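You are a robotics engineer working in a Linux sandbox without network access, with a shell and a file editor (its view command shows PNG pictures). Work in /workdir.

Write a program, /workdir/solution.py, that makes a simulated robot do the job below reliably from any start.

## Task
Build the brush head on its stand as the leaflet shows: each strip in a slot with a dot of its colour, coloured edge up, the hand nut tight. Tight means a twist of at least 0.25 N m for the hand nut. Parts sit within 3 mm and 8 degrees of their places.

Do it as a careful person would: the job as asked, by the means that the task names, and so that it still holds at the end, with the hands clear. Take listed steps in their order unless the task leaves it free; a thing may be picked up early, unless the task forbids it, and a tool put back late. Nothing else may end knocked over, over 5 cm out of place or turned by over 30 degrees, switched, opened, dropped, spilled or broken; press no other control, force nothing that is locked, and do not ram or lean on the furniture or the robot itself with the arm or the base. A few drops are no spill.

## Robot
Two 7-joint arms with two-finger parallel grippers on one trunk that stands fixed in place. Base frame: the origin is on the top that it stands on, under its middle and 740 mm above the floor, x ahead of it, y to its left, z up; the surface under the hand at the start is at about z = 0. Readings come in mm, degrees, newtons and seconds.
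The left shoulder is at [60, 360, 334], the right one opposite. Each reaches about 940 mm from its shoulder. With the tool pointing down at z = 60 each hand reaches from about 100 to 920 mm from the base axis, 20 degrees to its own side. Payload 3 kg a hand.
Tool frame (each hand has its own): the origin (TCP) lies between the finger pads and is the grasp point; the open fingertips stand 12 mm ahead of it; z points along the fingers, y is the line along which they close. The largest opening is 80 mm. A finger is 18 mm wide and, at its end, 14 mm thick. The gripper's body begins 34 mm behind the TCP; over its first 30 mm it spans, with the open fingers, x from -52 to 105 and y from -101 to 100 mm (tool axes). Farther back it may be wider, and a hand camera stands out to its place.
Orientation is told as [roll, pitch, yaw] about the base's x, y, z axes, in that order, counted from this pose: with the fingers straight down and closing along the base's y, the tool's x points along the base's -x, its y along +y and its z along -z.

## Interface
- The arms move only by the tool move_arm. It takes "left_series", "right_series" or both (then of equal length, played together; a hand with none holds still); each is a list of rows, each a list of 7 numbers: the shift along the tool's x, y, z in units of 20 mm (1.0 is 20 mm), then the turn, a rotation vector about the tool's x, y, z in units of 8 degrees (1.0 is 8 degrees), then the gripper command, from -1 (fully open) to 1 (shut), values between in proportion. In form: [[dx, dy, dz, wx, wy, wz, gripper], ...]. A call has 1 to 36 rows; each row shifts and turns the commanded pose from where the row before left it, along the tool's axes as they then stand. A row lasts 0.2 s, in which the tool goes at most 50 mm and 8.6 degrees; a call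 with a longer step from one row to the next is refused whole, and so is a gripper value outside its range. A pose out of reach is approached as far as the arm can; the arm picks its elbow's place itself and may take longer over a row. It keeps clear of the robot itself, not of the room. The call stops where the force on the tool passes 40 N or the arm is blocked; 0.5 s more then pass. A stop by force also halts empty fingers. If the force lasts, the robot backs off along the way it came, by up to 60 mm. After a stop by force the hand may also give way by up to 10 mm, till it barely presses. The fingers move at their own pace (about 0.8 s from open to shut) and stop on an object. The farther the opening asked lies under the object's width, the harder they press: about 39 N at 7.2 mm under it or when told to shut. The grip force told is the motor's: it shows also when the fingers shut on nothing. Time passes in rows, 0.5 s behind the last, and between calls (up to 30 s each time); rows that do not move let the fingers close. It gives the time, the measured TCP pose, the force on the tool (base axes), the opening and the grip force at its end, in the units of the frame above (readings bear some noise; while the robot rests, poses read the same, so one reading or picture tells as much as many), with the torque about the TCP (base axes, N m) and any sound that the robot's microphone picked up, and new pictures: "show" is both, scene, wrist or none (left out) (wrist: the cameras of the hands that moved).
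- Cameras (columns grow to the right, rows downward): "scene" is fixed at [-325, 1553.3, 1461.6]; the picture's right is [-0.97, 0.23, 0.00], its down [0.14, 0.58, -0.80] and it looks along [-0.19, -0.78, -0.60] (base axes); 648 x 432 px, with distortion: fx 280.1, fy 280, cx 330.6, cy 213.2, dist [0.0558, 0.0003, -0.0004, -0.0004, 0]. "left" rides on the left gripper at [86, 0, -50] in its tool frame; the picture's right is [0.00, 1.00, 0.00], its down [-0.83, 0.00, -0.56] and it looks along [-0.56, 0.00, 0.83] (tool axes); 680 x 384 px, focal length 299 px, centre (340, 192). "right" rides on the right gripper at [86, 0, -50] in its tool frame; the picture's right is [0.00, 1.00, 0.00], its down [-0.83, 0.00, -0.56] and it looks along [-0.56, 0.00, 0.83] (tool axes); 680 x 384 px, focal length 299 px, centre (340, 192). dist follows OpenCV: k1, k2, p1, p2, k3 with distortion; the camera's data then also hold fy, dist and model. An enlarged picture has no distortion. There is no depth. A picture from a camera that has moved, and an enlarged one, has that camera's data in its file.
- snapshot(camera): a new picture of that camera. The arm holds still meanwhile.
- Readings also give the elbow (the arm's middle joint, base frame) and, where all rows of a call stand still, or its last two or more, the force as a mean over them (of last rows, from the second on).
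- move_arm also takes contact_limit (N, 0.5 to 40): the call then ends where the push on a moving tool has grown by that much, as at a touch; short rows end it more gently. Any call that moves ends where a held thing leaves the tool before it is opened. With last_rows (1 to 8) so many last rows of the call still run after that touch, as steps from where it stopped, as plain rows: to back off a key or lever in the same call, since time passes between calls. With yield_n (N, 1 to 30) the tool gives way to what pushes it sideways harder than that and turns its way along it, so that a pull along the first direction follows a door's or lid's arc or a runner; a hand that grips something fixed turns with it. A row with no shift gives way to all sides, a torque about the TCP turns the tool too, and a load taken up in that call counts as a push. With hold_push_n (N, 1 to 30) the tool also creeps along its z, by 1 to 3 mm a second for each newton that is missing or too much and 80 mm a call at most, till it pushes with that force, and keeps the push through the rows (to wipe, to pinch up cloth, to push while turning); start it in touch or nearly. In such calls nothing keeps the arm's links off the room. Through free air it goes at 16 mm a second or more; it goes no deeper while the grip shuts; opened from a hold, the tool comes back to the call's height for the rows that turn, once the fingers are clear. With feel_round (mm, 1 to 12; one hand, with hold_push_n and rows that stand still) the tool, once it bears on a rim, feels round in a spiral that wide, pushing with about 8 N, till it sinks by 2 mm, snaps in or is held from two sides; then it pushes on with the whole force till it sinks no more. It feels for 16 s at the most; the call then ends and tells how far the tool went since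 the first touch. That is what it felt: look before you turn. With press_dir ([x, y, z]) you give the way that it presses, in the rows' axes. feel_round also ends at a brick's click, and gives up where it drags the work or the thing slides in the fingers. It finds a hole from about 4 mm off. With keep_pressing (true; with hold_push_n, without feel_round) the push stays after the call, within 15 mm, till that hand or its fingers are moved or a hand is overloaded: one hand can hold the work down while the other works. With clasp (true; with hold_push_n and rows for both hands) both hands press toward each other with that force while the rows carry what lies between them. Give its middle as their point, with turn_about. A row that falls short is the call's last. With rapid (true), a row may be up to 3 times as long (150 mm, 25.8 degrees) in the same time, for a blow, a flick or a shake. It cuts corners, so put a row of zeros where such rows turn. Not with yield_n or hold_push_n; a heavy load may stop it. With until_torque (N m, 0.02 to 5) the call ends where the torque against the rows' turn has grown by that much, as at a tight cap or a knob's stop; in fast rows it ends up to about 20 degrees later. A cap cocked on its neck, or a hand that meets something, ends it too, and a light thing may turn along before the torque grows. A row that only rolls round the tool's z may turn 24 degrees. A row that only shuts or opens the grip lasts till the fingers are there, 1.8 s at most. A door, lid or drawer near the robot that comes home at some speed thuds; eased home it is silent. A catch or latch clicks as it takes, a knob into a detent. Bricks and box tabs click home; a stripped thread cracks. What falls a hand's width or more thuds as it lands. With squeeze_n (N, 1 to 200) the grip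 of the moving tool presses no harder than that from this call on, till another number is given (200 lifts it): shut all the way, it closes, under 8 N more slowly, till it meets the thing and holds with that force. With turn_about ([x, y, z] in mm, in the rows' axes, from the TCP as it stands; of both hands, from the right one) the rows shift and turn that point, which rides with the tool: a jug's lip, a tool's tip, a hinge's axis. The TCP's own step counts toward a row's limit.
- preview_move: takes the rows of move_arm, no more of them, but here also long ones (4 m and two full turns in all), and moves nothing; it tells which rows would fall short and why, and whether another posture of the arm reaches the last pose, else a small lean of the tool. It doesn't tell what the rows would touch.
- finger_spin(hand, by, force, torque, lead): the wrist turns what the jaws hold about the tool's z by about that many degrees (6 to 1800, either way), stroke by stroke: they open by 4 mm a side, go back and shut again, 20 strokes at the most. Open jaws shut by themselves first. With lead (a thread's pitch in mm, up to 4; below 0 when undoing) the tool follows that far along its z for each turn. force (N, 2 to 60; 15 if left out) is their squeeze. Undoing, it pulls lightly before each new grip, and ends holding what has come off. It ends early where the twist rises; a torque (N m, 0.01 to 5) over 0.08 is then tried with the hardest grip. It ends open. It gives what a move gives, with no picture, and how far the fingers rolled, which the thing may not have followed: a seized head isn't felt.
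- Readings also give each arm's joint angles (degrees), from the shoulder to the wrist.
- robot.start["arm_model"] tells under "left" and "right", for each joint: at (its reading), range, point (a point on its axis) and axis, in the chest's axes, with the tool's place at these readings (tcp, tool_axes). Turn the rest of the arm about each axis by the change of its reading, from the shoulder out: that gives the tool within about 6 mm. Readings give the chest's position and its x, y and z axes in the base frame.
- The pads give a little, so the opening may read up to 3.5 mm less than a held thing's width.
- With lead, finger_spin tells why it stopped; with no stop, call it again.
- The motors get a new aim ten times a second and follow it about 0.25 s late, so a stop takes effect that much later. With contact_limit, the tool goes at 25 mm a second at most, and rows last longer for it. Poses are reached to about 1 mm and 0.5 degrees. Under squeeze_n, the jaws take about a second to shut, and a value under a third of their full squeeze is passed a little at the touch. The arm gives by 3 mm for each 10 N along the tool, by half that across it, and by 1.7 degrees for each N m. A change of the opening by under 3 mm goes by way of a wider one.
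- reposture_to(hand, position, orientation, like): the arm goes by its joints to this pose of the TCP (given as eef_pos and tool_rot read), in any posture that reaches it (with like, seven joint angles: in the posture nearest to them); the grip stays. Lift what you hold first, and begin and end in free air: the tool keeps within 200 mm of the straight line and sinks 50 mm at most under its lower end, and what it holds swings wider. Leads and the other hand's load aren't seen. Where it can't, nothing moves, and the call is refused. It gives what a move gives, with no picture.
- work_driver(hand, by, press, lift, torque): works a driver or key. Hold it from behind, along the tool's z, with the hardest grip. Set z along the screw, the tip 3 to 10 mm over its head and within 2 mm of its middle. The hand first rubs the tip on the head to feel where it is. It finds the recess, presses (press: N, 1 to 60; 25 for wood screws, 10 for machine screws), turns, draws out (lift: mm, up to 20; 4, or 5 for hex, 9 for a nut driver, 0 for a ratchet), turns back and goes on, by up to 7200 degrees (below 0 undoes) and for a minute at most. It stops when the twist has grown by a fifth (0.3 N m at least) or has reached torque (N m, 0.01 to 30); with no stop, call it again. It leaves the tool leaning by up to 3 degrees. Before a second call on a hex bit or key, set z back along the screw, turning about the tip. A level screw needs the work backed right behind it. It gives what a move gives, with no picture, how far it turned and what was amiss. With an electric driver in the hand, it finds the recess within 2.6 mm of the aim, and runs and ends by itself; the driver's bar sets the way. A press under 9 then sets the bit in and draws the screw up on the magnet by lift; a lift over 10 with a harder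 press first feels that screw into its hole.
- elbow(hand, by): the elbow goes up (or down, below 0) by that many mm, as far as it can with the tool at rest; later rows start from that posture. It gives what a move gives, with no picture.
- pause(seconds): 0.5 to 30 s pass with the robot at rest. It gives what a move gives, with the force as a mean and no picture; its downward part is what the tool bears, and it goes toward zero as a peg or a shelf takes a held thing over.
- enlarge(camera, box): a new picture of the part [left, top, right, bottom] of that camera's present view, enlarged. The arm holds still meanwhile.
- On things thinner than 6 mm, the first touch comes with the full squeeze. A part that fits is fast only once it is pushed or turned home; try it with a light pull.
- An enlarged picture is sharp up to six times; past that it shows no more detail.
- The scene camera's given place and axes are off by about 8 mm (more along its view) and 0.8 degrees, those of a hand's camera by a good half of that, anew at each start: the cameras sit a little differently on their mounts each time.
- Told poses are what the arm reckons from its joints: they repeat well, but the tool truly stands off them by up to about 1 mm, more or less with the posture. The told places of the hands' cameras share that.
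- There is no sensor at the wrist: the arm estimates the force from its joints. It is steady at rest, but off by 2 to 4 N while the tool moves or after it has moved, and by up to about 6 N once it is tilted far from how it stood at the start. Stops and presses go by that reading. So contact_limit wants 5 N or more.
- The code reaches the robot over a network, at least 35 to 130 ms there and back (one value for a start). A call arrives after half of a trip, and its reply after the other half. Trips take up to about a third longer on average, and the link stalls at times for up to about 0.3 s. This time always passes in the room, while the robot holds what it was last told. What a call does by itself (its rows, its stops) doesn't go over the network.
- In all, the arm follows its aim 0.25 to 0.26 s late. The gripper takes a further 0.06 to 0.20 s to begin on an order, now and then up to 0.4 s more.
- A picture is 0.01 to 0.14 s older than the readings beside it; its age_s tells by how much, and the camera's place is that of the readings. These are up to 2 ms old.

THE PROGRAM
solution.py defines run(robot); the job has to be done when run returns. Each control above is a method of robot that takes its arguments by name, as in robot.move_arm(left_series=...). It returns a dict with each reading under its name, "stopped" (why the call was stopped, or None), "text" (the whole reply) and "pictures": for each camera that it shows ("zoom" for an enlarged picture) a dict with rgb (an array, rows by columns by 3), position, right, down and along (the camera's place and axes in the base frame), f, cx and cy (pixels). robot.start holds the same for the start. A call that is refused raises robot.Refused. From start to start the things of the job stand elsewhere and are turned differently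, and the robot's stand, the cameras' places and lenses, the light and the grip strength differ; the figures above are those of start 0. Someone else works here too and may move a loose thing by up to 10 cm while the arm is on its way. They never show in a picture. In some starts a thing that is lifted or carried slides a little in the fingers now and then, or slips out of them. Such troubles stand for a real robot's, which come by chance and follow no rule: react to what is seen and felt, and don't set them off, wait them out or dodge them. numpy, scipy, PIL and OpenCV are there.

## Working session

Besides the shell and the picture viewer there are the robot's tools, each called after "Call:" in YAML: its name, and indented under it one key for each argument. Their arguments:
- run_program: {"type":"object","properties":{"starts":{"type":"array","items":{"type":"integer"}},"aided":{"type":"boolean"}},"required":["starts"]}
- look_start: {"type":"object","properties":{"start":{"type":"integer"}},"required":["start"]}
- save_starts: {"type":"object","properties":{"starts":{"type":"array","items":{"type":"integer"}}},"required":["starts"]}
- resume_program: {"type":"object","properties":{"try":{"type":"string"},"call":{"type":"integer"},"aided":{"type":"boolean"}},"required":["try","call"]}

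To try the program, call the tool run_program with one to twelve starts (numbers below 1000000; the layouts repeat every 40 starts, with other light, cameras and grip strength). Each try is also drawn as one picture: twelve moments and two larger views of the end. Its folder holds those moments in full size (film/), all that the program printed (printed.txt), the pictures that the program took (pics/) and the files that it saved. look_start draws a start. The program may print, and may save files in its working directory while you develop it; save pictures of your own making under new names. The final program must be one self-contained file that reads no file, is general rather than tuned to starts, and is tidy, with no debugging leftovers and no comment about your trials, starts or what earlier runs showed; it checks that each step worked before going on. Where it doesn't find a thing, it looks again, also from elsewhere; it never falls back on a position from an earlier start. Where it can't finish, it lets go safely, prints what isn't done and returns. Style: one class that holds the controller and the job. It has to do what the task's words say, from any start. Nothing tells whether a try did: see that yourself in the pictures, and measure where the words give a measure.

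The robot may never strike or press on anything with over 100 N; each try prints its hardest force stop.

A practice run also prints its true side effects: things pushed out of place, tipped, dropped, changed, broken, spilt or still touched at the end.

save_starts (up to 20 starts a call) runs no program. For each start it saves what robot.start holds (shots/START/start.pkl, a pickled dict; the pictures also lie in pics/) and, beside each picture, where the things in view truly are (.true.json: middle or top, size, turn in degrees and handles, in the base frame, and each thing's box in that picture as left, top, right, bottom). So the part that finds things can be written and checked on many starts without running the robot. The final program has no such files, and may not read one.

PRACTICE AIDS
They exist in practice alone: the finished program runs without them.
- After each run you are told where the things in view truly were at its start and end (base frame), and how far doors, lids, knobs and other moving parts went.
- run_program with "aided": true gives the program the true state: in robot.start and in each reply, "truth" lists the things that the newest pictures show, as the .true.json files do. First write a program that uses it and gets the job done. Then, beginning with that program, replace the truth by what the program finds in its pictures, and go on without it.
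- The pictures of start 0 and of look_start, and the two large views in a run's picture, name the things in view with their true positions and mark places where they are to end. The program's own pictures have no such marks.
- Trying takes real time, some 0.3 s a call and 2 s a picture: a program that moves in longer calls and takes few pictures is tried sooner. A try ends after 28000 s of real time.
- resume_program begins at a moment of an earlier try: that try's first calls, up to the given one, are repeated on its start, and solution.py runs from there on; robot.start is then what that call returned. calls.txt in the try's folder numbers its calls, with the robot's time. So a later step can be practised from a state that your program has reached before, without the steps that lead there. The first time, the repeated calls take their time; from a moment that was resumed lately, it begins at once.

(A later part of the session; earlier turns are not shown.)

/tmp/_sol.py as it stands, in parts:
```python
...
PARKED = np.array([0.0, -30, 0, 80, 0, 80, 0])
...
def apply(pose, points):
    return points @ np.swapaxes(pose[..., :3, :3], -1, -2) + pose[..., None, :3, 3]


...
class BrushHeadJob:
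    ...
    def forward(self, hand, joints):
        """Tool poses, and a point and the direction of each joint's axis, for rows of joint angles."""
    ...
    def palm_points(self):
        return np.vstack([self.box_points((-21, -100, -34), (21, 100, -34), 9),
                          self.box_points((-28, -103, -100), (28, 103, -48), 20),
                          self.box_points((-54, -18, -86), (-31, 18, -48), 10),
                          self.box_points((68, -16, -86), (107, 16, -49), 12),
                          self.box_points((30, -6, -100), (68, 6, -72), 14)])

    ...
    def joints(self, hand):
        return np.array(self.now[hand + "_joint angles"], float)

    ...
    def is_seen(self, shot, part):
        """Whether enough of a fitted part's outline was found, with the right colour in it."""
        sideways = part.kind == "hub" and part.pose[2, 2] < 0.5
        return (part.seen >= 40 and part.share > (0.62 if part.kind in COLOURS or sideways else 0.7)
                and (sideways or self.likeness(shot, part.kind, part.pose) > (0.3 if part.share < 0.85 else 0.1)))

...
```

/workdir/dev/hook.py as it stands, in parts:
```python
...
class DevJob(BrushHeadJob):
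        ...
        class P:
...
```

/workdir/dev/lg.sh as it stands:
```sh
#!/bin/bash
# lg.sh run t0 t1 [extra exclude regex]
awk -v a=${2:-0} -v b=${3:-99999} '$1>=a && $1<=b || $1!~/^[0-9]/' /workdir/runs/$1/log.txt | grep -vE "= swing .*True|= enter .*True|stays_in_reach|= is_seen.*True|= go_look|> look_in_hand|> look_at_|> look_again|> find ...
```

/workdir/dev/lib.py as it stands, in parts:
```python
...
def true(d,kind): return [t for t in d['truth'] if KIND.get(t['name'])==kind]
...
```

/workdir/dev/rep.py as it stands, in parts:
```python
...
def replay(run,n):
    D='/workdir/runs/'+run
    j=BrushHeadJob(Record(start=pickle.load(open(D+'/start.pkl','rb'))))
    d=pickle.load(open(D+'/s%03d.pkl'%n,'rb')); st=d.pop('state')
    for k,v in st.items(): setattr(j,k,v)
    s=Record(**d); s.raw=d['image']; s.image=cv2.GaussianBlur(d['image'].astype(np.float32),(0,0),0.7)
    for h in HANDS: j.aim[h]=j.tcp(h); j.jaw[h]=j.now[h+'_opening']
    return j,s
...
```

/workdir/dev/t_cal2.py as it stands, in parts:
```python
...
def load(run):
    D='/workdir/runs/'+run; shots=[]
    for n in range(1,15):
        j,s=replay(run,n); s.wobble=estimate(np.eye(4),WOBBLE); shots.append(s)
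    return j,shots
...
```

View /workdir/pics/m1.png

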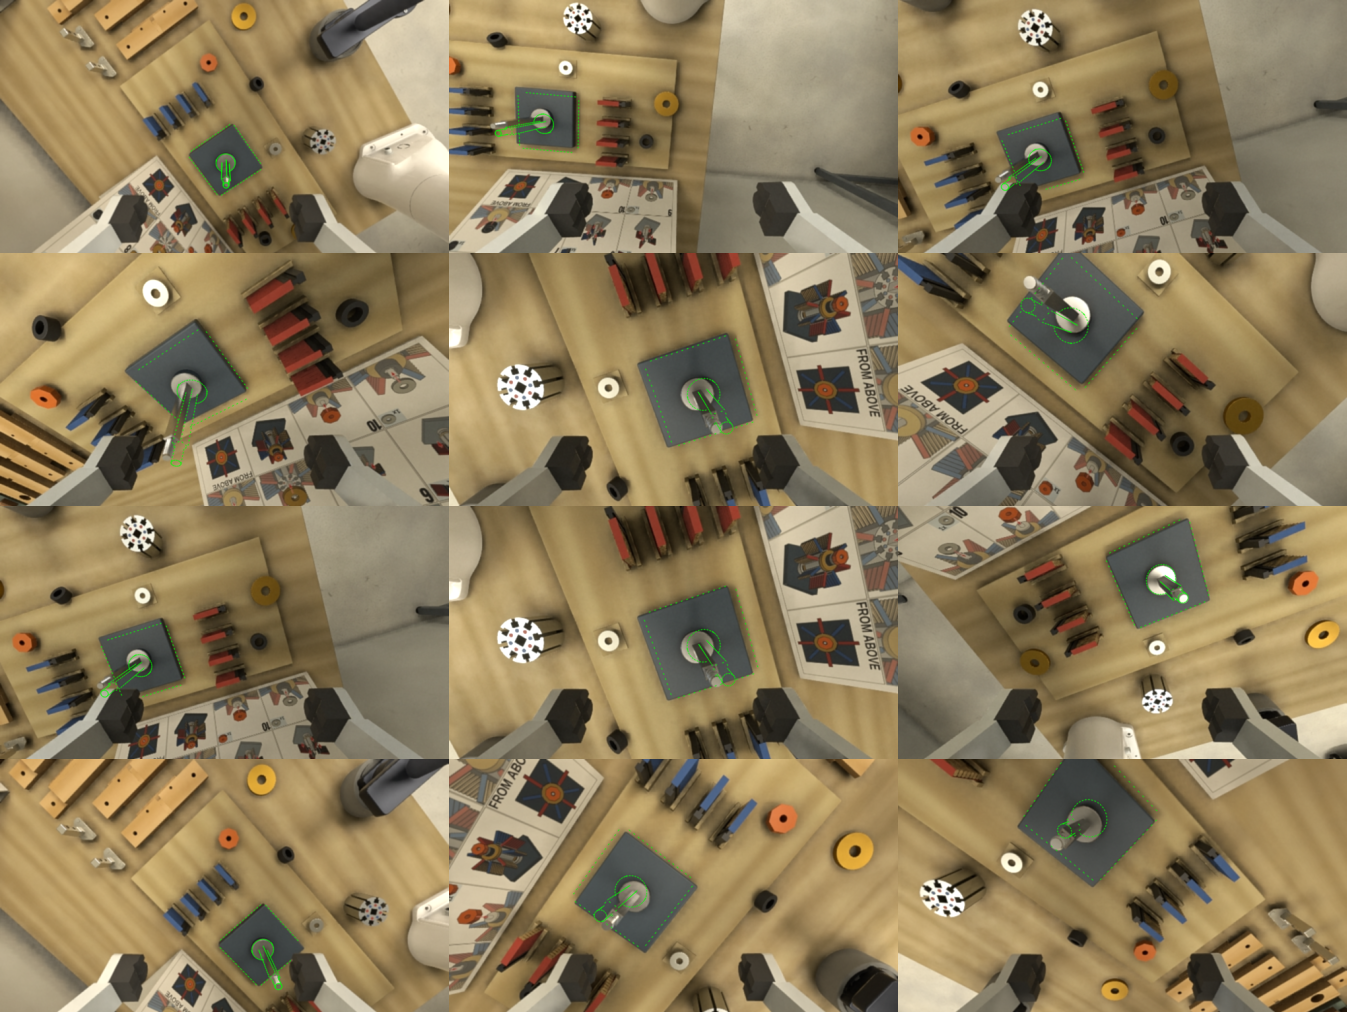

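```bash
cd /workdir; cat > dev/fails.sh <<'E'
#!/bin/bash
# fails.sh RUN : context of failed picks
awk '/> pick/{buf="";on=1} on{buf=buf $0 "\n"} /< pick -> False/{printf "%s\n", buf; on=0} /< pick -> True/{on=0}' /workdir/runs/$1/log.txt | grep -vE "= swing .*True|= enter .*True|= is_seen.*True|> look_again" | sed -E 's/ +\([0-9.]+s\)$//; s/  +/ /g; s/\[ /[/g; s/\. /  /g; s/  +/ /g' | cut -c1-${W:-210}
E
chmod +x dev/fails.sh; for r in 018_start5 018_start1; do echo == $r; dev/fails.sh $r | awk '/ fit /{c++; if(c>2) next} !/ fit /{c=0} {print}'; done
```

```text
== 018_start5
 524.5 430 > pick <blue [406.6 -116 36.9] t0 y-90 s0.87/905> <way left c12 [406.5 -118 54.6] lean0 yaw-90>
 529.2 436 fit [89] <blue [406.5 -114.4 38.7] t1 y-90 s0.92/84> d [-1.7 -0.1 1.8 -0.9 1.2 -0.1] err [0.5 0.6 1.7] t0
 529.2 436 fit [89] <blue [406.6 -116.1 36.9] t0 y-90 s0.94/76> d [0.5 0.1 0.2 -0.3 -0 0 ] err [0.6 -1.1 -0.1] t0
 529.2 436 < look_again -> True
 529.2 436 < pick -> False

== 018_start1
 143.1 104 > pick <flange [438.4 378.4 16.4] t0 y-1 s1.00/64> <way left c9 [438.4 378.4 26 ] lean0 yaw-136>
 154.6 111 fit [30] <flange [439 378.4 16.9] t0 y-3 s0.97/80> d [0.6 0.1 0.5 0.1 -0.1 -1.9] err [0 -0.6 0.9] t0
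 154.6 111 fit [30] <flange [438.8 378.2 16.4] t0 y-2 s0.90/80> d [0.2 0.2 0.4 0 0 1.5] err [-0.2 -0.8 0.4] t0
 154.6 111 < look_again -> True
 158.0 113 = move left [438.8 378.2 26 ] 4 -> True ([439.1, 378.3, 25.9], [-1.4, -0.8, 1.8])
 162.7 117 = holds -> False (66.5, 42.8)
 162.7 117 = holds -> False (66.5, 42.8)
 162.7 117 < pick -> False

 504.7 406 > pick <blue [406.4 -66.1 36.6] t1 y-90 s0.85/961> <way left c16 [406.1 -68.1 62.8] lean1 yaw-90>
 509.6 412 fit [85] <blue [405.8 -64.4 39.1] t2 y-90 s0.88/84> d [-1.7 -0.5 2.6 -1 1.5 0.1] err [-0.2 0.6 2.1] t0
 509.6 412 fit [85] <blue [405.9 -66.3 37 ] t0 y-90 s0.93/76> d [0.6 0.1 0.3 -0.3 -0 -0.1] err [-0.1 -1.3 0 ] t0
 509.6 412 < look_again -> True
 509.6 412 < pick -> False

 542.0 443 > pick <blue [450.4 -66.1 36.5] t0 y-90 s0.89/902> <way right c15 [450.3 -68.1 55.9] lean13 yaw-90>
 552.2 450 fit [91] <blue [449.1 -62.2 41.4] t4 y-90 s0.79/77> d [-3.9 -1.2 4.9 -1.3 3.4 -0.4] err [-0.9 2.8 4.4] t0
 552.2 450 fit [91] <blue [448.4 -54.7 53.1] t11 y-89 s0.62/84> d [-10.8 -0 14.2 1.2 10.4 -0.7] err [-1.6 10.3 16.1] t0
 552.2 450 < look_again -> True
 552.2 450 < pick -> False

 552.2 450 > pick <blue [448.4 -54.5 57.1] t153 y92 s0.89/902> <way right c61 [448 -61.9 76.5] lean19 yaw91>
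 564.9 458 fit [92] <blue [449.8 -58.2 61.8] t154 y92 s0.55/40> d [-1.3 1.5 -5.8 -1.1 -0.2 0.1] err [-0.2 6.8 24.8] t0
 564.9 458 fit [92] <blue [450.4 -66.8 39.7] t80 y94 s0.73/80> d [2.6 -0.5 2.1 -0.2 10.5 0.8] err [0.4 -1.8 2.7] t0
 564.9 458 < look_again -> True
 564.9 458 < pick -> False

 564.9 458 > pick <blue [450.5 -65.4 37.1] t1 y-90 s0.89/902> <way right c14 [450.3 -67.4 56.5] lean13 yaw-90>
 574.1 466 fit [93] <blue [448.9 -61.2 43.2] t5 y-90 s0.72/82> d [-4.2 -1.6 6.1 -2.2 4.5 -0.2] err [-1.1 3.8 6.2] t0
 574.1 466 fit [93] <blue [449.2 -61 46.3] t8 y-89 s0.61/54> d [-3.8 1 -0.9 2.7 11.9 0.8] err [-0.8 4 9.3] t0
 574.1 466 < look_again -> True
 574.1 466 < pick -> False

 574.1 466 > pick <blue [449.1 -61.8 44.4] t158 y91 s0.89/902> <way left c65 [449.5 -69.5 63.5] lean48 yaw161>
 589.3 475 fit [94] <blue [450.2 -57.9 40.9] t148 y96 s0.63/40> d [2.3 1.2 4.7 -2.3 10.3 -4 ] err [0.2 7.1 3.9] t0
 589.3 475 fit [94] <blue [448.9 -65.8 37.4] t3 y-90 s0.72/101> d [1.9 -2.5 4.9 -2.6 0.1 -2 ] err [-1.1 -0.8 0.4] t0
 589.3 475 < look_again -> True
 589.3 475 < pick -> False
```

```bash
cd /workdir; sed -n '/ 143.1 /,/ 166\./p' runs/018_start1/log.txt | cut -c1-200 | head -30; sed -n 113,118p runs/018_start1/calls.txt; cd dev; python3 rep.py 018_start1 91n 91 93 94 018_start5 89n 89
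```

```text
 143.1  103     > check_seat right ring [364.9  95.   50.1]
 143.1  103      > find_on_stand right ring [364.9  95.   50.1]
 143.1  104       fit [29] <ring [364.7  94.8  50.6] t0 y60 s0.91/56> d [-0.3  0.1  0.5 -0.2 -0.  -0.1] err [-0.3 -0.2  0.6] t0
 143.1  104      < find_on_stand -> <ring [364.7  94.8  50.6] t0 y60 s0.91/56>  (0.0s)
 143.1  104     < check_seat -> True  (0.0s)
 143.1  104    < leave_on_stand -> True  (0.1s)
 143.1  104   < mount_held -> True  (0.3s)
 143.1  104  < do_step -> None  (0.6s)
 143.1  104  > do_step flange
 143.1  104     = plan_mount left flange [0.  0.  9.6] -> (<way left c0 [365.1  94.7 174.7] lean0 yaw-45>,<way left c0 [365.1  94.7 174.7] lean0 yaw-75>)  (0.1s)
 143.1  104    = plan_fetch <flange [438.4 378.4  16.4] t0 y-1 s1.00/64> -> (<way left c0 [438.4 378.4  26. ] lean0 yaw-136>,<way left c0 [438.4 378.4  26. ] lean0 yaw-151>)  (0.3s)
 143.1  104   = stays_in_reach <flange [438.4 378.4  16.4] t0 y-1 s1.00/64> -> True  (0.3s)
 143.1  104     = plan_mount right flange [-0.   0.   9.6] -> (<way right c0 [365.1  94.7 174.7] lean0 yaw90>,<way right c0 [365.1  94.7 174.7] lean0 yaw60>)  (0.1s)
 143.1  104    = plan_fetch <flange [146.4  88.2   4. ] t0 y0 s0.98/64> -> (<way right c0 [146.4  88.2  13.6] lean0 yaw120>,<way right c0 [146.4  88.2  13.6] lean0 yaw-15>)  (0.3s)
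 143.1  104   = stays_in_reach <flange [146.4  88.2   4. ] t0 y0 s0.98/64> -> True  (0.3s)
 143.1  104    = plan_mount left flange [0.  0.  9.6] -> (<way left c9 [365.   94.9 127.6] lean0 yaw-75>,<way left c9 [365.   94.9 127.6] lean0 yaw-165>)  (0.1s)
 143.1  104   = plan_fetch <flange [438.4 378.4  16.4] t0 y-1 s1.00/64> -> (<way left c9 [438.4 378.4  26. ] lean0 yaw-136>,<way left c9 [438.4 378.4  26. ] lean0 yaw-151>)  (0.3s)
 143.1  104   > pick <flange [438.4 378.4  16.4] t0 y-1 s1.00/64> <way left c9 [438.4 378.4  26. ] lean0 yaw-136>
 148.2  106     = swing right [  0. -30.   0.  80.   0.  80.   0.] -> True  (0.0s)
 152.2  107     = swing left [  -2.8  -18.4   -0.   157.8   -0.    40.6 -139.2] [438.4 378.4 215. ] -> True  (0.0s)
 152.2  108    = enter <way left c9 [438.4 378.4  26. ] lean0 yaw-136> -> True  (0.0s)
 154.6  110    > look_again left <flange [438.4 378.4  16.4] t0 y-1 s1.00/64>
 154.6  111     fit [30] <flange [439.  378.4  16.9] t0 y-3 s0.97/80> d [ 0.6  0.1  0.5  0.1 -0.1 -1.9] err [ 0.  -0.6  0.9] t0
 154.6  111     fit [30] <flange [438.8 378.2  16.4] t0 y-2 s0.90/80> d [0.2 0.2 0.4 0.  0.  1.5] err [-0.2 -0.8  0.4] t0
 154.6  111     = is_seen <shot 30> <flange [438.8 378.2  16.4] t0 y-2 s0.90/80> -> True  (0.0s)
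 154.6  111    < look_again -> True  (0.1s)
 158.0  113    = move left [438.8 378.2  26. ] 4 -> True ([439.1, 378.3, 25.9], [-1.4, -0.8, 1.8]) (0.0s)
 162.7  117    = holds -> False (66.5, 42.8) (0.0s)
 162.7  117    = holds -> False (66.5, 42.8) (0.0s)
 162.7  117   < pick -> False  (0.1s)
113 158.0 s move_arm
114 159.7 s move_arm
115 159.8 s preview_move
116 161.6 s move_arm
117 162.7 s move_arm
118 162.9 s preview_move
```

View /workdir/pics/m1.png

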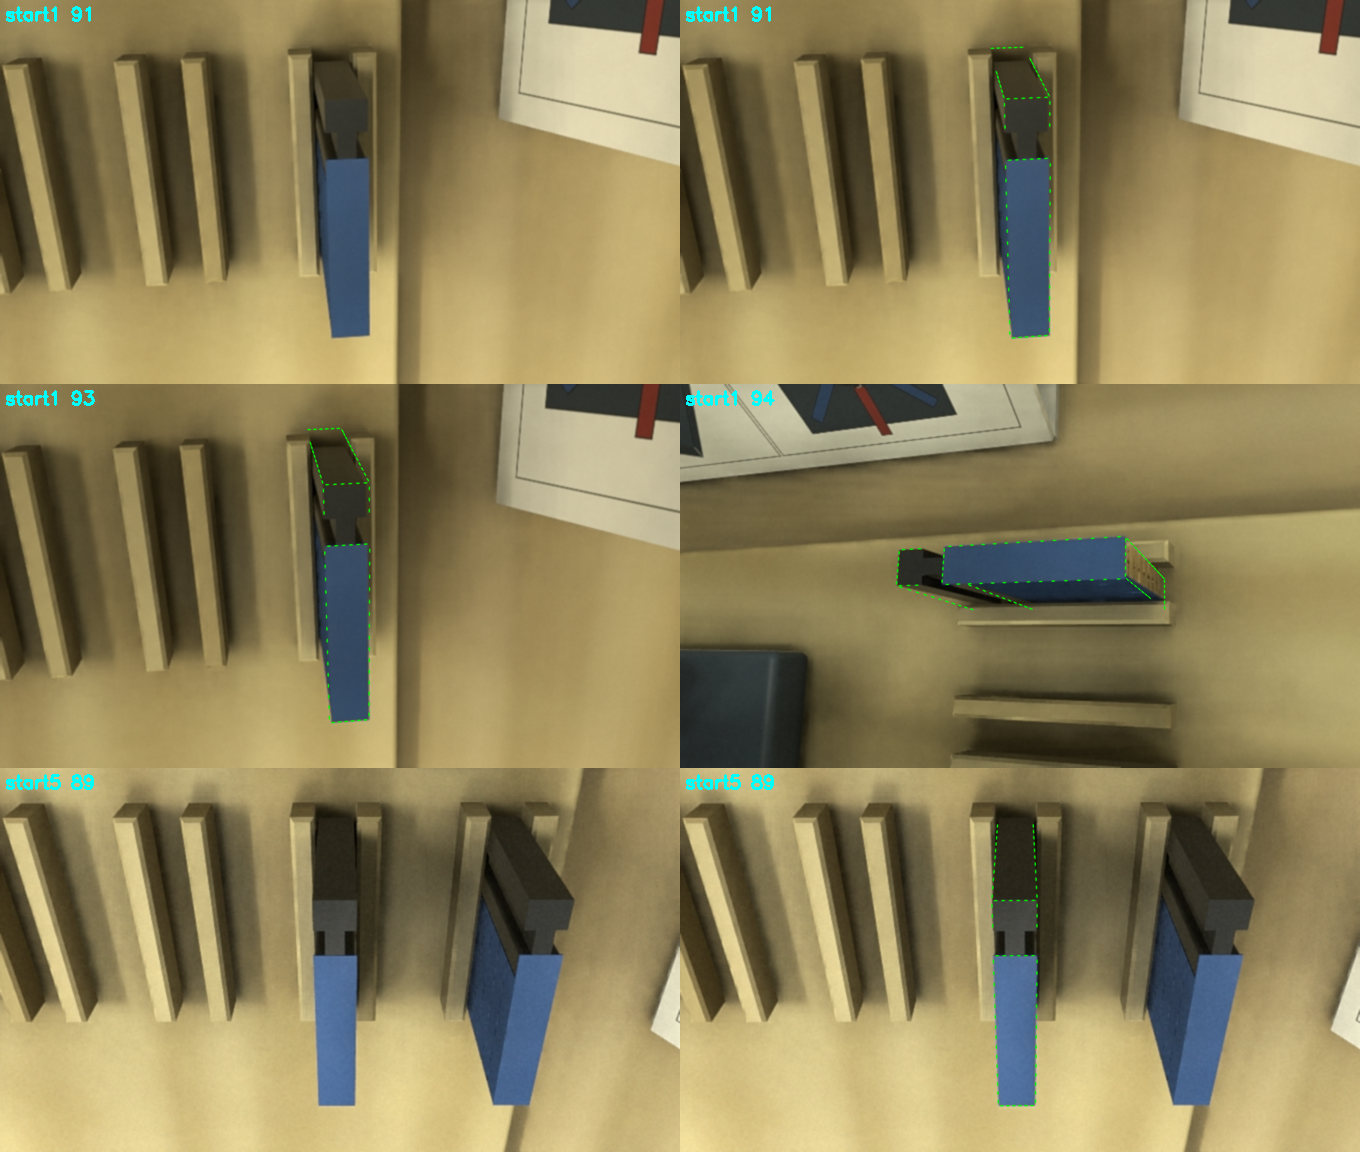

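```bash
cd /workdir; for r in 018_start14 018_start2; do echo == $r; grep -B6 -A14 "left the tool" runs/$r/log.txt | grep -vE "= swing .*True|= enter .*True|= is_seen.*True|> look_|plan_" | awk '/ fit /{c++; if(c>1) next} !/ fit /{c=0} {print}' | sed -E 's/ +\([0-9.]+s\)$//; s/  +/ /g; s/\[ /[/g; s/\. /  /g; s/  +/ /g' | cut -c1-220; done; dev/fails.sh 018_start14 | tail -42 | awk '/ fit /{c++; if(c>2) next} !/ fit /{c=0} {print}'
```

```text
== 018_start14
 224.9 166 fit [40] <hub [448.3 398.2 34.7] t21 y79 s0.98/266> d [0.2 -0.2 -0.2 -0.1 -0 -0 ] err [0.3 0.2 0.7] t21
 224.9 166 < look_again -> True
 229.0 168 = move left [448.3 402.9 46.9] 4 -> True ([448.3, 403.2, 47.4], [1.2, -0.2, -0.5])
 232.7 173 ! move_arm stopped in row 4 (left hand): the held thing left the tool; the commanded pose is now the measured one [] [446.9, 403.0, 215.1] [0.9, 0.8, -1.6] 0.0
 234.6 173 = move left [448.3 402.9 215 ] -> False ([446.9, 403.0, 215.1], [0.9, 0.8, -1.6])
 236.0 174 = holds -> False (68.8, 47.5)
 236.0 174 < pick -> False
 236.0 174 > search hub 1 [446.9 398.2 202.4] 1
 239.1 176 = go_look (left,right) [446.9 398.2 0 ] 400 0 0 -> left
 239.1 177 > examine hub [448 420 56.]
 239.1 178 fit [42] <hub [447.4 428.2 32.7] t18 y-114 s0.80/220> d [-1.8 -3.6 0.9 -8.6 2.1 -3.1] err [0.4 13.2 1.7] t13
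--
 294.2 215 fit [49] <red [318.1 253.6 36.8] t1 y-90 s0.96/76> d [1.2 0.2 0 0.6 -0.6 -0.1] err [0.1 -1.4 -0.2] t0
 294.2 215 < look_again -> True
 298.1 217 = move right [318.1 252.3 54.8] 4 -> True ([318.0, 251.9, 55.1], [-0.1, -0.4, 0.1])
 299.3 220 ! move_arm stopped in row 6 (right hand): the held thing left the tool; the commanded pose is now the measured one [] [318.3, 251.9, 90.5] [-0.9, -0.7, -0.6] 0.0
 301.5 220 = move right [318.1 252.3 90.8] 6 -> False ([318.3, 251.9, 90.5], [-0.9, -0.7, -0.6])
 302.5 221 = holds -> False (68.8, 20.2)
 302.5 221 = holds -> False (68.8, 20.2)
 302.5 221 < pick -> False
 302.5 221 > search red 4 [318.3 254.2 72.4] 1
 312.7 226 = go_look (left,right) [318.3 254.2 0 ] 400 0 0 -> left
 312.7 227 > examine red [318 248 30.]
 312.7 228 fit [51] <red [317 253.8 36.2] t2 y-90 s0.96/54> d [0.3 -0.9 -0.5 -2.1 -1.2 -2.1] err [-1 -1.2 -0.8] t0
== 018_start2
 620.4 504 fit [98] <ring [253.9 -112.3 208.2] t12 y3 s0.33/57> d [0.1 -0.9 1.5 -10.3 2.2 -0.7] err [0.9 5.7 188.2] t180
 620.4 504 < look_in_hand -> True [-2.5 4.3 2.5 0.4 29 -2.8]
 620.4 504 > set_down
 620.4 505 ! reposture_to stopped (left hand): the held thing left the tool; the commanded pose is now the measured one [] [252.4, -114.5, 215.0] [-1.8, -0.1, -0.6] 0.0
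 632.8 510 = holds -> False (42.8, 16.5)
 632.8 510 = holds -> False (42.8, 16.5)
 632.8 510 = holds -> False (42.8, 16.5)
 632.8 510 = holds -> False (42.8, 16.5)
 632.8 510 = holds -> False (42.8, 16.5)
 632.8 510 = holds -> False (42.8, 16.5)
 632.8 510 = holds -> False (42.8, 16.5)
 632.8 510 = holds -> False (42.8, 16.5)
 632.8 510 = holds -> False (42.8, 16.5)
 632.8 510 < set_down -> None
 632.8 510 < mount_held -> False
 632.8 510 > search ring 1 [252.2 -165.2 84.9] 1
 217.7 160 > pick <hub [448.1 398.2 35 ] t21 y80 s0.96/255> <way left c14 [448.1 402.9 47.1] lean21 yaw-29>
 224.9 166 fit [40] <hub [448.3 398.2 34.7] t21 y79 s0.98/266> d [0.2 -0.2 -0.2 -0.1 -0 -0 ] err [0.3 0.2 0.7] t21
 224.9 166 fit [40] <hub [454.1 390.8 25.3] t0 y80 s0.23/279> d [0.3 0.5 0.3 0 -0 0.2] err [6.1 -7.2 -8.7] t21
 224.9 166 < look_again -> True
 229.0 168 = move left [448.3 402.9 46.9] 4 -> True ([448.3, 403.2, 47.4], [1.2, -0.2, -0.5])
 232.7 173 ! move_arm stopped in row 4 (left hand): the held thing left the tool; the commanded pose is now the measured one [] [446.9, 403.0, 215.1] [0.9, 0.8, -1.6] 0.0
 234.6 173 = move left [448.3 402.9 215 ] -> False ([446.9, 403.0, 215.1], [0.9, 0.8, -1.6])
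 236.0 174 = holds -> False (68.8, 47.5)
 236.0 174 < pick -> False

 280.6 208 > pick <red [318 254.8 36.7] t1 y-90 s0.80/842> <way right c11 [318.2 252.9 54.5] lean1 yaw-90>
 294.2 215 fit [49] <red [318.1 253.6 36.8] t1 y-90 s0.96/76> d [1.2 0.2 0 0.6 -0.6 -0.1] err [0.1 -1.4 -0.2] t0
 294.2 215 fit [49] <red [318.1 254.3 37 ] t0 y-90 s0.97/76> d [-0.6 -0 0.2 -0 -0.1 -0 ] err [0.1 -0.7 -0 ] t0
 294.2 215 < look_again -> True
 298.1 217 = move right [318.1 252.3 54.8] 4 -> True ([318.0, 251.9, 55.1], [-0.1, -0.4, 0.1])
 299.3 220 ! move_arm stopped in row 6 (right hand): the held thing left the tool; the commanded pose is now the measured one [] [318.3, 251.9, 90.5] [-0.9, -0.7, -0.6] 0.0
 301.5 220 = move right [318.1 252.3 90.8] 6 -> False ([318.3, 251.9, 90.5], [-0.9, -0.7, -0.6])
 302.5 221 = holds -> False (68.8, 20.2)
 302.5 221 = holds -> False (68.8, 20.2)
 302.5 221 < pick -> False

 530.8 406 > pick <blue [406.5 -66.4 36.9] t1 y-90 s0.85/966> <way left c12 [406.3 -68.4 54.7] lean1 yaw-90>
 535.5 412 fit [82] <blue [406.8 -63.4 39.7] t2 y-90 s0.92/84> d [-3 0.3 2.8 -1.1 1.7 0.1] err [0.8 1.6 2.7] t0
 535.5 412 fit [82] <blue [407 -65.7 37.3] t0 y-90 s0.97/76> d [0.5 0.2 0.6 0.1 -0.1 -0 ] err [1 -0.7 0.3] t0
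 535.5 412 < look_again -> True
 535.5 412 < pick -> False

 737.1 588 > pick <nut [165.6 -86.7 8.8] t0 y124 s0.97/64> <way left c0 [165.6 -86.7 16.8] lean0 yaw-146>
 748.5 595 fit [120] <nut [165.8 -86.7 8.5] t1 y125 s0.96/95> d [-0.2 -0.2 -0.3 0.5 0 0.1] err [-0.2 -0.7 0.5] t0
 748.5 595 fit [120] <nut [165.9 -86.7 8.5] t0 y125 s0.96/95> d [-0 -0.4 0.5 0.1 0 0 ] err [-0.1 -0.7 0.5] t0
 748.5 595 < look_again -> True
 752.1 597 = move left [165.9 -86.7 16.5] 4 -> True ([165.7, -87.1, 16.5], [1.1, -0.1, 0.0])
 754.8 599 = holds -> False (47.5, 40.7)
 756.6 600 < pick -> False

 767.4 609 > pick <nut [112.4 -15.7 8.7] t0 y35 s0.80/64> <way left c0 [112.4 -15.7 16.7] lean0 yaw-10>
 775.4 613 preview left hand would fall short: row 1, 2 (row 1: the arm would meet the robot's body; short by 10.0 mm and 0.0 degrees; no clear posture reaches the last pose from here; it does with the tool tur
 775.4 613 = enter <way left c0 [112.4 -15.7 16.7] lean0 yaw-10> -> False
 775.4 613 < pick -> False
```

```bash
cd /workdir; W=200 dev/lg.sh 018_start2 575 660 "plan_mount|holds" | awk '/ fit /{c++; if(c>3) next} !/ fit /{c=0} {print}' | head -60; cd dev; python3 rep.py 018_start2 95 96n 97 98n 100n 101n
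```

```text
 577.2 465 = move left [364.5 45.6 145.8] 1.80 -> True ([363.8, 45.2, 146.3], [-0.4, 1.5, 1.1])
 578.8 466 = move left [364.5 45.6 130.7] 3.50 -> True ([364.2, 45.0, 131.8], [-0.8, 1.7, 0.8])
 578.8 466 < lower_onto -> True
 578.8 466 > leave_on_stand <flange [406.8 348.9 13.3] t17 y65 s0.96/77> <way left c8 [365.6 45.2 130.8] lean1 yaw176> [364.6 44.8 119.9]
 583.7 470 > check_seat left flange [364.6 44.8 119.9]
 583.7 471 fit [93] <flange [363.9 44.1 120.8] t0 y-60 s0.97/66> d [0.2 -1 0.9 0.1 0.4 -0.6] err [-0.1 -0.9 0.8] t0
 583.7 471 < find_on_stand -> <flange [363.9 44.1 120.8] t0 y-60 s0.97/66>
 583.7 471 < check_seat -> True
 583.7 471 < leave_on_stand -> True
 583.7 471 < mount_held -> True
 583.7 471 < do_step -> None
 583.7 471 > do_step ring
 583.7 471 = plan_fetch <ring [251.9 -64.3 20.1] t0 y-8 s0.88/64> -> [4: <way left c5 [251.9 -64.3 26.1] lean0 yaw-83>]
 583.7 471 > pick <ring [251.9 -64.3 20.1] t0 y-8 s0.88/64> <way left c5 [251.9 -64.3 26.1] lean0 yaw-83>
 590.9 477 fit [94] <ring [251.4 -65.4 20.5] t1 y-9 s0.99/88> d [-0.4 -1.1 0.4 0.6 -0.2 -1.1] err [0.4 -0.4 0.5] t180
 590.9 477 fit [94] <ring [251.4 -65.6 20.3] t0 y-10 s0.99/88> d [-0 0.1 0.3 0 0 -1.2] err [0.4 -0.6 0.3] t180
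 590.9 477 < look_again -> True
 594.6 479 = move left [251.4 -65.6 26.3] 4 -> True ([251.1, -65.6, 26.4], [0.1, 3.1, 0.6])
 598.7 482 < pick -> False
 598.7 482 > search ring 1 [251.1 -65.6 20.3] 1
 603.1 487 > examine ring [254 -116 14.]
 605.3 490 fit [96] <ring [253.2 -114.3 22.2] t2 y1 s0.91/64> d [-0.2 -0.1 2.5 -0.4 -2.3 0.7] err [0.2 -0.3 2.2] t180
 605.3 490 fit [96] <ring [251.3 -114.3 15.2] t10 y6 s0.19/64> d [-0.6 -0.3 3.7 -2.6 -5.1 5.6] err [-1.7 -0.3 -4.8] t180
 605.3 490 fit [96] <ring [253.5 -112.4 15.7] t13 y-118 s0.46/64> d [-1.3 -0.5 4 0.1 -1.6 2.4] err [0.5 1.6 -4.3] t180
 605.3 490 < examine -> <ring [253.2 -114.3 22.2] t2 y1 s0.91/64>
 605.3 490 < search -> True
 605.3 490 = plan_fetch <ring [253.2 -114.3 22.2] t2 y1 s0.91/64> -> [4: <way left c4 [252.9 -114.2 28.2] lean2 yaw4>]
 605.3 490 > pick <ring [253.2 -114.3 22.2] t2 y1 s0.91/64> <way left c4 [252.9 -114.2 28.2] lean2 yaw4>
 612.1 496 fit [97] <ring [252.9 -114.4 20.5] t0 y2 s0.98/89> d [-0.4 -0.1 -1.7 0.6 2.2 1.7] err [-0.1 -0.4 0.5] t180
 612.1 496 fit [97] <ring [253 -114.4 20.3] t0 y4 s0.98/89> d [-0.2 -0 0.3 0 -0 1.1] err [-0 -0.4 0.3] t180
 612.1 496 < look_again -> True
 615.8 498 = move left [252.7 -114.4 26.3] 4 -> True ([252.8, -114.9, 26.2], [-1.9, 0.4, 0.9])
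 618.8 503 ! move_arm None ['heard: thud'] [252.2, -114.4, 215.7] [-1.0, 0.1, -2.6] 30.2
 620.4 503 < pick -> True
 620.4 503 > mount_held
 620.4 504 fit [98] <ring [254.1 -114.6 209.8] t3 y4 s0.25/69> d [1.7 -0.2 -0.3 -2.1 -0.8 -0 ] err [1.1 3.4 189.8] t180
 620.4 504 fit [98] <ring [244.7 -109.3 214.7] t40 y-1 s0.32/41> d [-1.6 -0.3 0.3 -0.3 -0.2 -2.7] err [-8.3 8.7 194.7] t180
 620.4 504 fit [98] <ring [249.3 -110.3 218.1] t27 y1 s0.57/37> d [-3.8 0.3 -0.3 1 2.7 -1.9] err [-3.7 7.7 198.1] t180
 620.4 504 < look_in_hand -> True [-2.5 4.3 2.5 0.4 29 -2.8]
 620.4 504 > set_down
 620.4 505 ! reposture_to stopped (left hand): the held thing left the tool; the commanded pose is now the measured one [] [252.4, -114.5, 215.0] [-1.8, -0.1, -0.6] 0.0
 632.8 510 < set_down -> None
 632.8 510 < mount_held -> False
 632.8 510 > search ring 1 [252.2 -165.2 84.9] 1
 640.0 515 > examine ring [252 -116 14.]
 642.5 518 fit [100] <ring [253.2 -117.9 22.3] t2 y0 s0.92/64> d [0.4 -0 2 0.5 -1.6 0.1] err [0.2 0.1 2.3] t180
 642.5 518 fit [100] <ring [253.4 -117.5 17 ] t8 y-122 s0.53/64> d [0.2 -0 5.2 1.7 -7.4 -1.9] err [0.4 0.5 -3 ] t180
 642.5 518 fit [100] <ring [253.6 -118.1 15.7] t9 y-175 s0.26/64> d [0.4 0 3.6 0.7 -6.5 4.7] err [0.6 -0.1 -4.3] t180
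 642.5 518 < examine -> <ring [252.9 -118 20.4] t0 y11 s0.89/64>
 642.5 518 < search -> True
 642.5 518 = plan_fetch <ring [252.9 -118 20.4] t0 y11 s0.89/64> -> [4: <way left c4 [252.9 -118 26.4] lean0 yaw-34>]
 642.5 518 > pick <ring [252.9 -118 20.4] t0 y11 s0.89/64> <way left c4 [252.9 -118 26.4] lean0 yaw-34>
 649.0 524 fit [101] <ring [253 -118 20.4] t0 y12 s0.95/89> d [0.1 -0.1 0 0 -0.1 1.5] err [0 0 0.4] t180
 649.0 524 fit [101] <ring [253.1 -118 20.2] t0 y11 s0.96/89> d [-0.1 0.1 0.2 0 -0 -1 ] err [0.1 -0 0.2] t180
 649.0 524 < look_again -> True
 652.7 526 = move left [253.1 -118 26.2] 4 -> True ([252.9, -118.2, 26.2], [-2.2, 0.7, 1.0])
 657.1 531 < pick -> True
 657.1 531 > mount_held
 657.1 532 fit [102] <ring [252.4 -117.9 209.8] t0 y11 s0.93/77> d [-0.2 -0.1 1.1 0 -0.5 -0.1] err [0.4 -0.9 0.8] t180
 657.1 532 < look_in_hand -> True [-0 -0.2 -4.8 0.2 -0.4 45.4]
```

View /workdir/pics/m1.png

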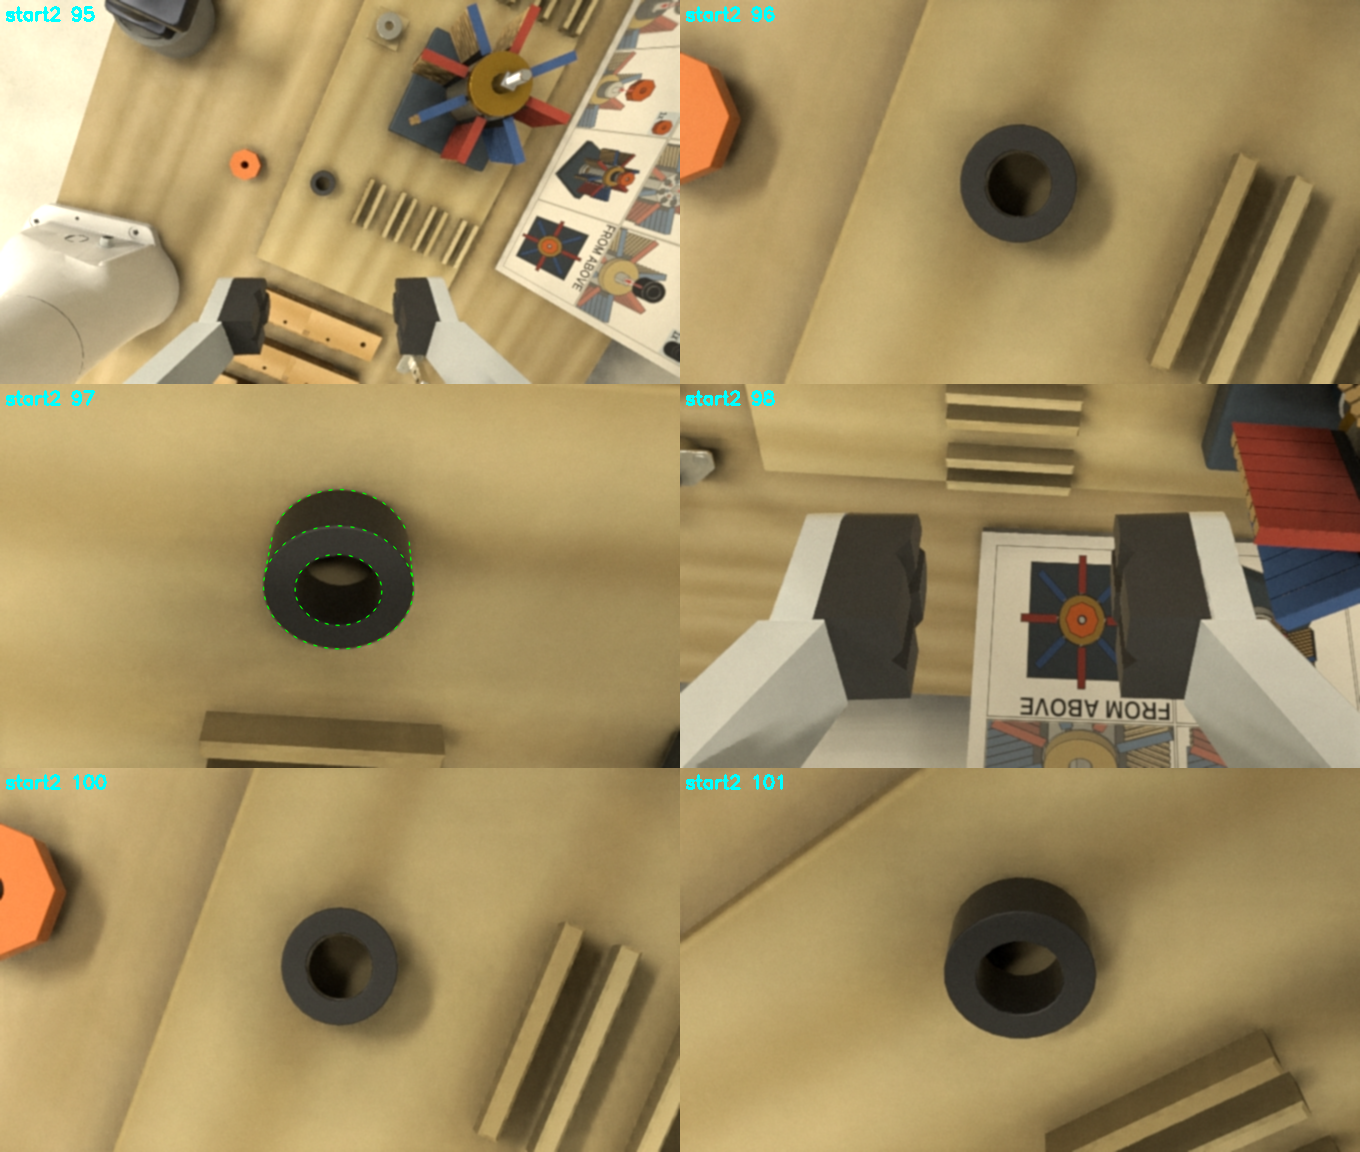

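```bash
cd /workdir/dev; python3 - <<'E'
from rep import *
j,s=replay('018_start1',106)
for hand,a,b,stop in (('left',j.joints('left'),[-2.5,33.7,0,75.2,0,96.7,-0.1],[603.3,209.9,307.1]),('right',PARKED,[9.5,46.2,6.9,64.6,12.1,88.7,40.5],[703.5,-228.7,540.6])):
    q=np.linspace(a,b,101); T,P,A=j.forward(hand,q); d=np.linalg.norm(T[:,:3,3]-stop,axis=1); i=d.argmin()
    print(hand,i,d[i],q[i],'\n',P[i],'\npalm max x',apply(T[i],j.palm_points())[:,0].max(), T[i][:3,2])
print(j.forward('left',PARKED[None])[0][0][:3,3])
E
grep -o '"leaflet"[^}]*' /workdir/shots/1/pics/*scene.true.json | head -2; ls /workdir/shots/1/pics | head; python3 - <<'E'
import json,glob
names=set()
for f in glob.glob('/workdir/shots/*/pics/*.true.json'):
    d=json.load(open(f)); d=d if isinstance(d,list) else d.get('things',d)
    for t in d: names.add(t['name'])
print(names)
E
```

```text
left 59 2.3122852536467198 [16.61 20.62 -1.31 91.93  0.12 93.09 -0.14] 
 [[ 60.1  360.   334.1 ]
 [ 60.1  360.   334.1 ]
 [166.74 328.2  629.85]
 [241.29 307.93 600.85]
 [613.93 206.   529.75]
 [613.93 206.   529.75]
 [645.99 198.07 395.23]] 
palm max x 697.7857339430884 [-0.42  0.12 -0.9 ]
right 59 2.418370817321413 [ 5.61 14.96  4.07 70.91  7.14 85.13 23.9 ] 
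 [[  60.1  -360.    334.1 ]
 [  60.1  -360.    334.1 ]
 [ 141.28 -352.03  639.39]
 [ 219.86 -338.44  618.22]
 [ 592.01 -277.92  728.35]
 [ 592.01 -277.92  728.35]
 [ 691.87 -246.98  637.46]] 
palm max x 754.9023191742765 [ 0.13  0.17 -0.98]
[429.86 359.96 893.43]
"leaflet", "centre": [599.0, 153.0, 133.0], "size": [420.0, 193.0, 265.0], "yaw": -90.0, "tilt": 0, "foot_top_z": [0.0, 265.0], "box": [535, 137, 602, 195]
000_left.json
000_left.png
000_left.true.json
000_right.json
000_right.png
000_right.true.json
000_scene.json
000_scene.png
000_scene.true.json
{'hand nut', 'brush head kit board', 'blue brush strip', 'spacer ring', 'leaflet', 'door rail', 'corner peg', 'dressing stand', 'red brush strip', 'cup hinge', 'thick washer', 'plain stile', 'end flange', 'slotted hub'}
```

```bash
cd /workdir; python3 - <<'E'
from PIL import Image
import glob
a=Image.open('runs/018_start5/film/'+sorted(__import__('os').listdir('runs/018_start5/film'))[-1]); print(a.size, sorted(__import__('os').listdir('runs/018_start5/film')))
ims=[Image.open('shots/%d/pics/000_scene.png'%n).convert('RGB') for n in (1,5,2,4)]
W=Image.new('RGB',(1296,864))
for i,m in enumerate(ims): W.paste(m,(648*(i%2),432*(i//2)))
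W.save('pics/m1.png')
E
```

```text
(640, 400) ['00_0s.png', '01_35s.png', '02_62s.png', '03_104s.png', '04_148s.png', '05_214s.png', '06_267s.png', '07_370s.png', '08_507s.png', '09_662s.png', '10_736s.png', '11_920s.png']
```

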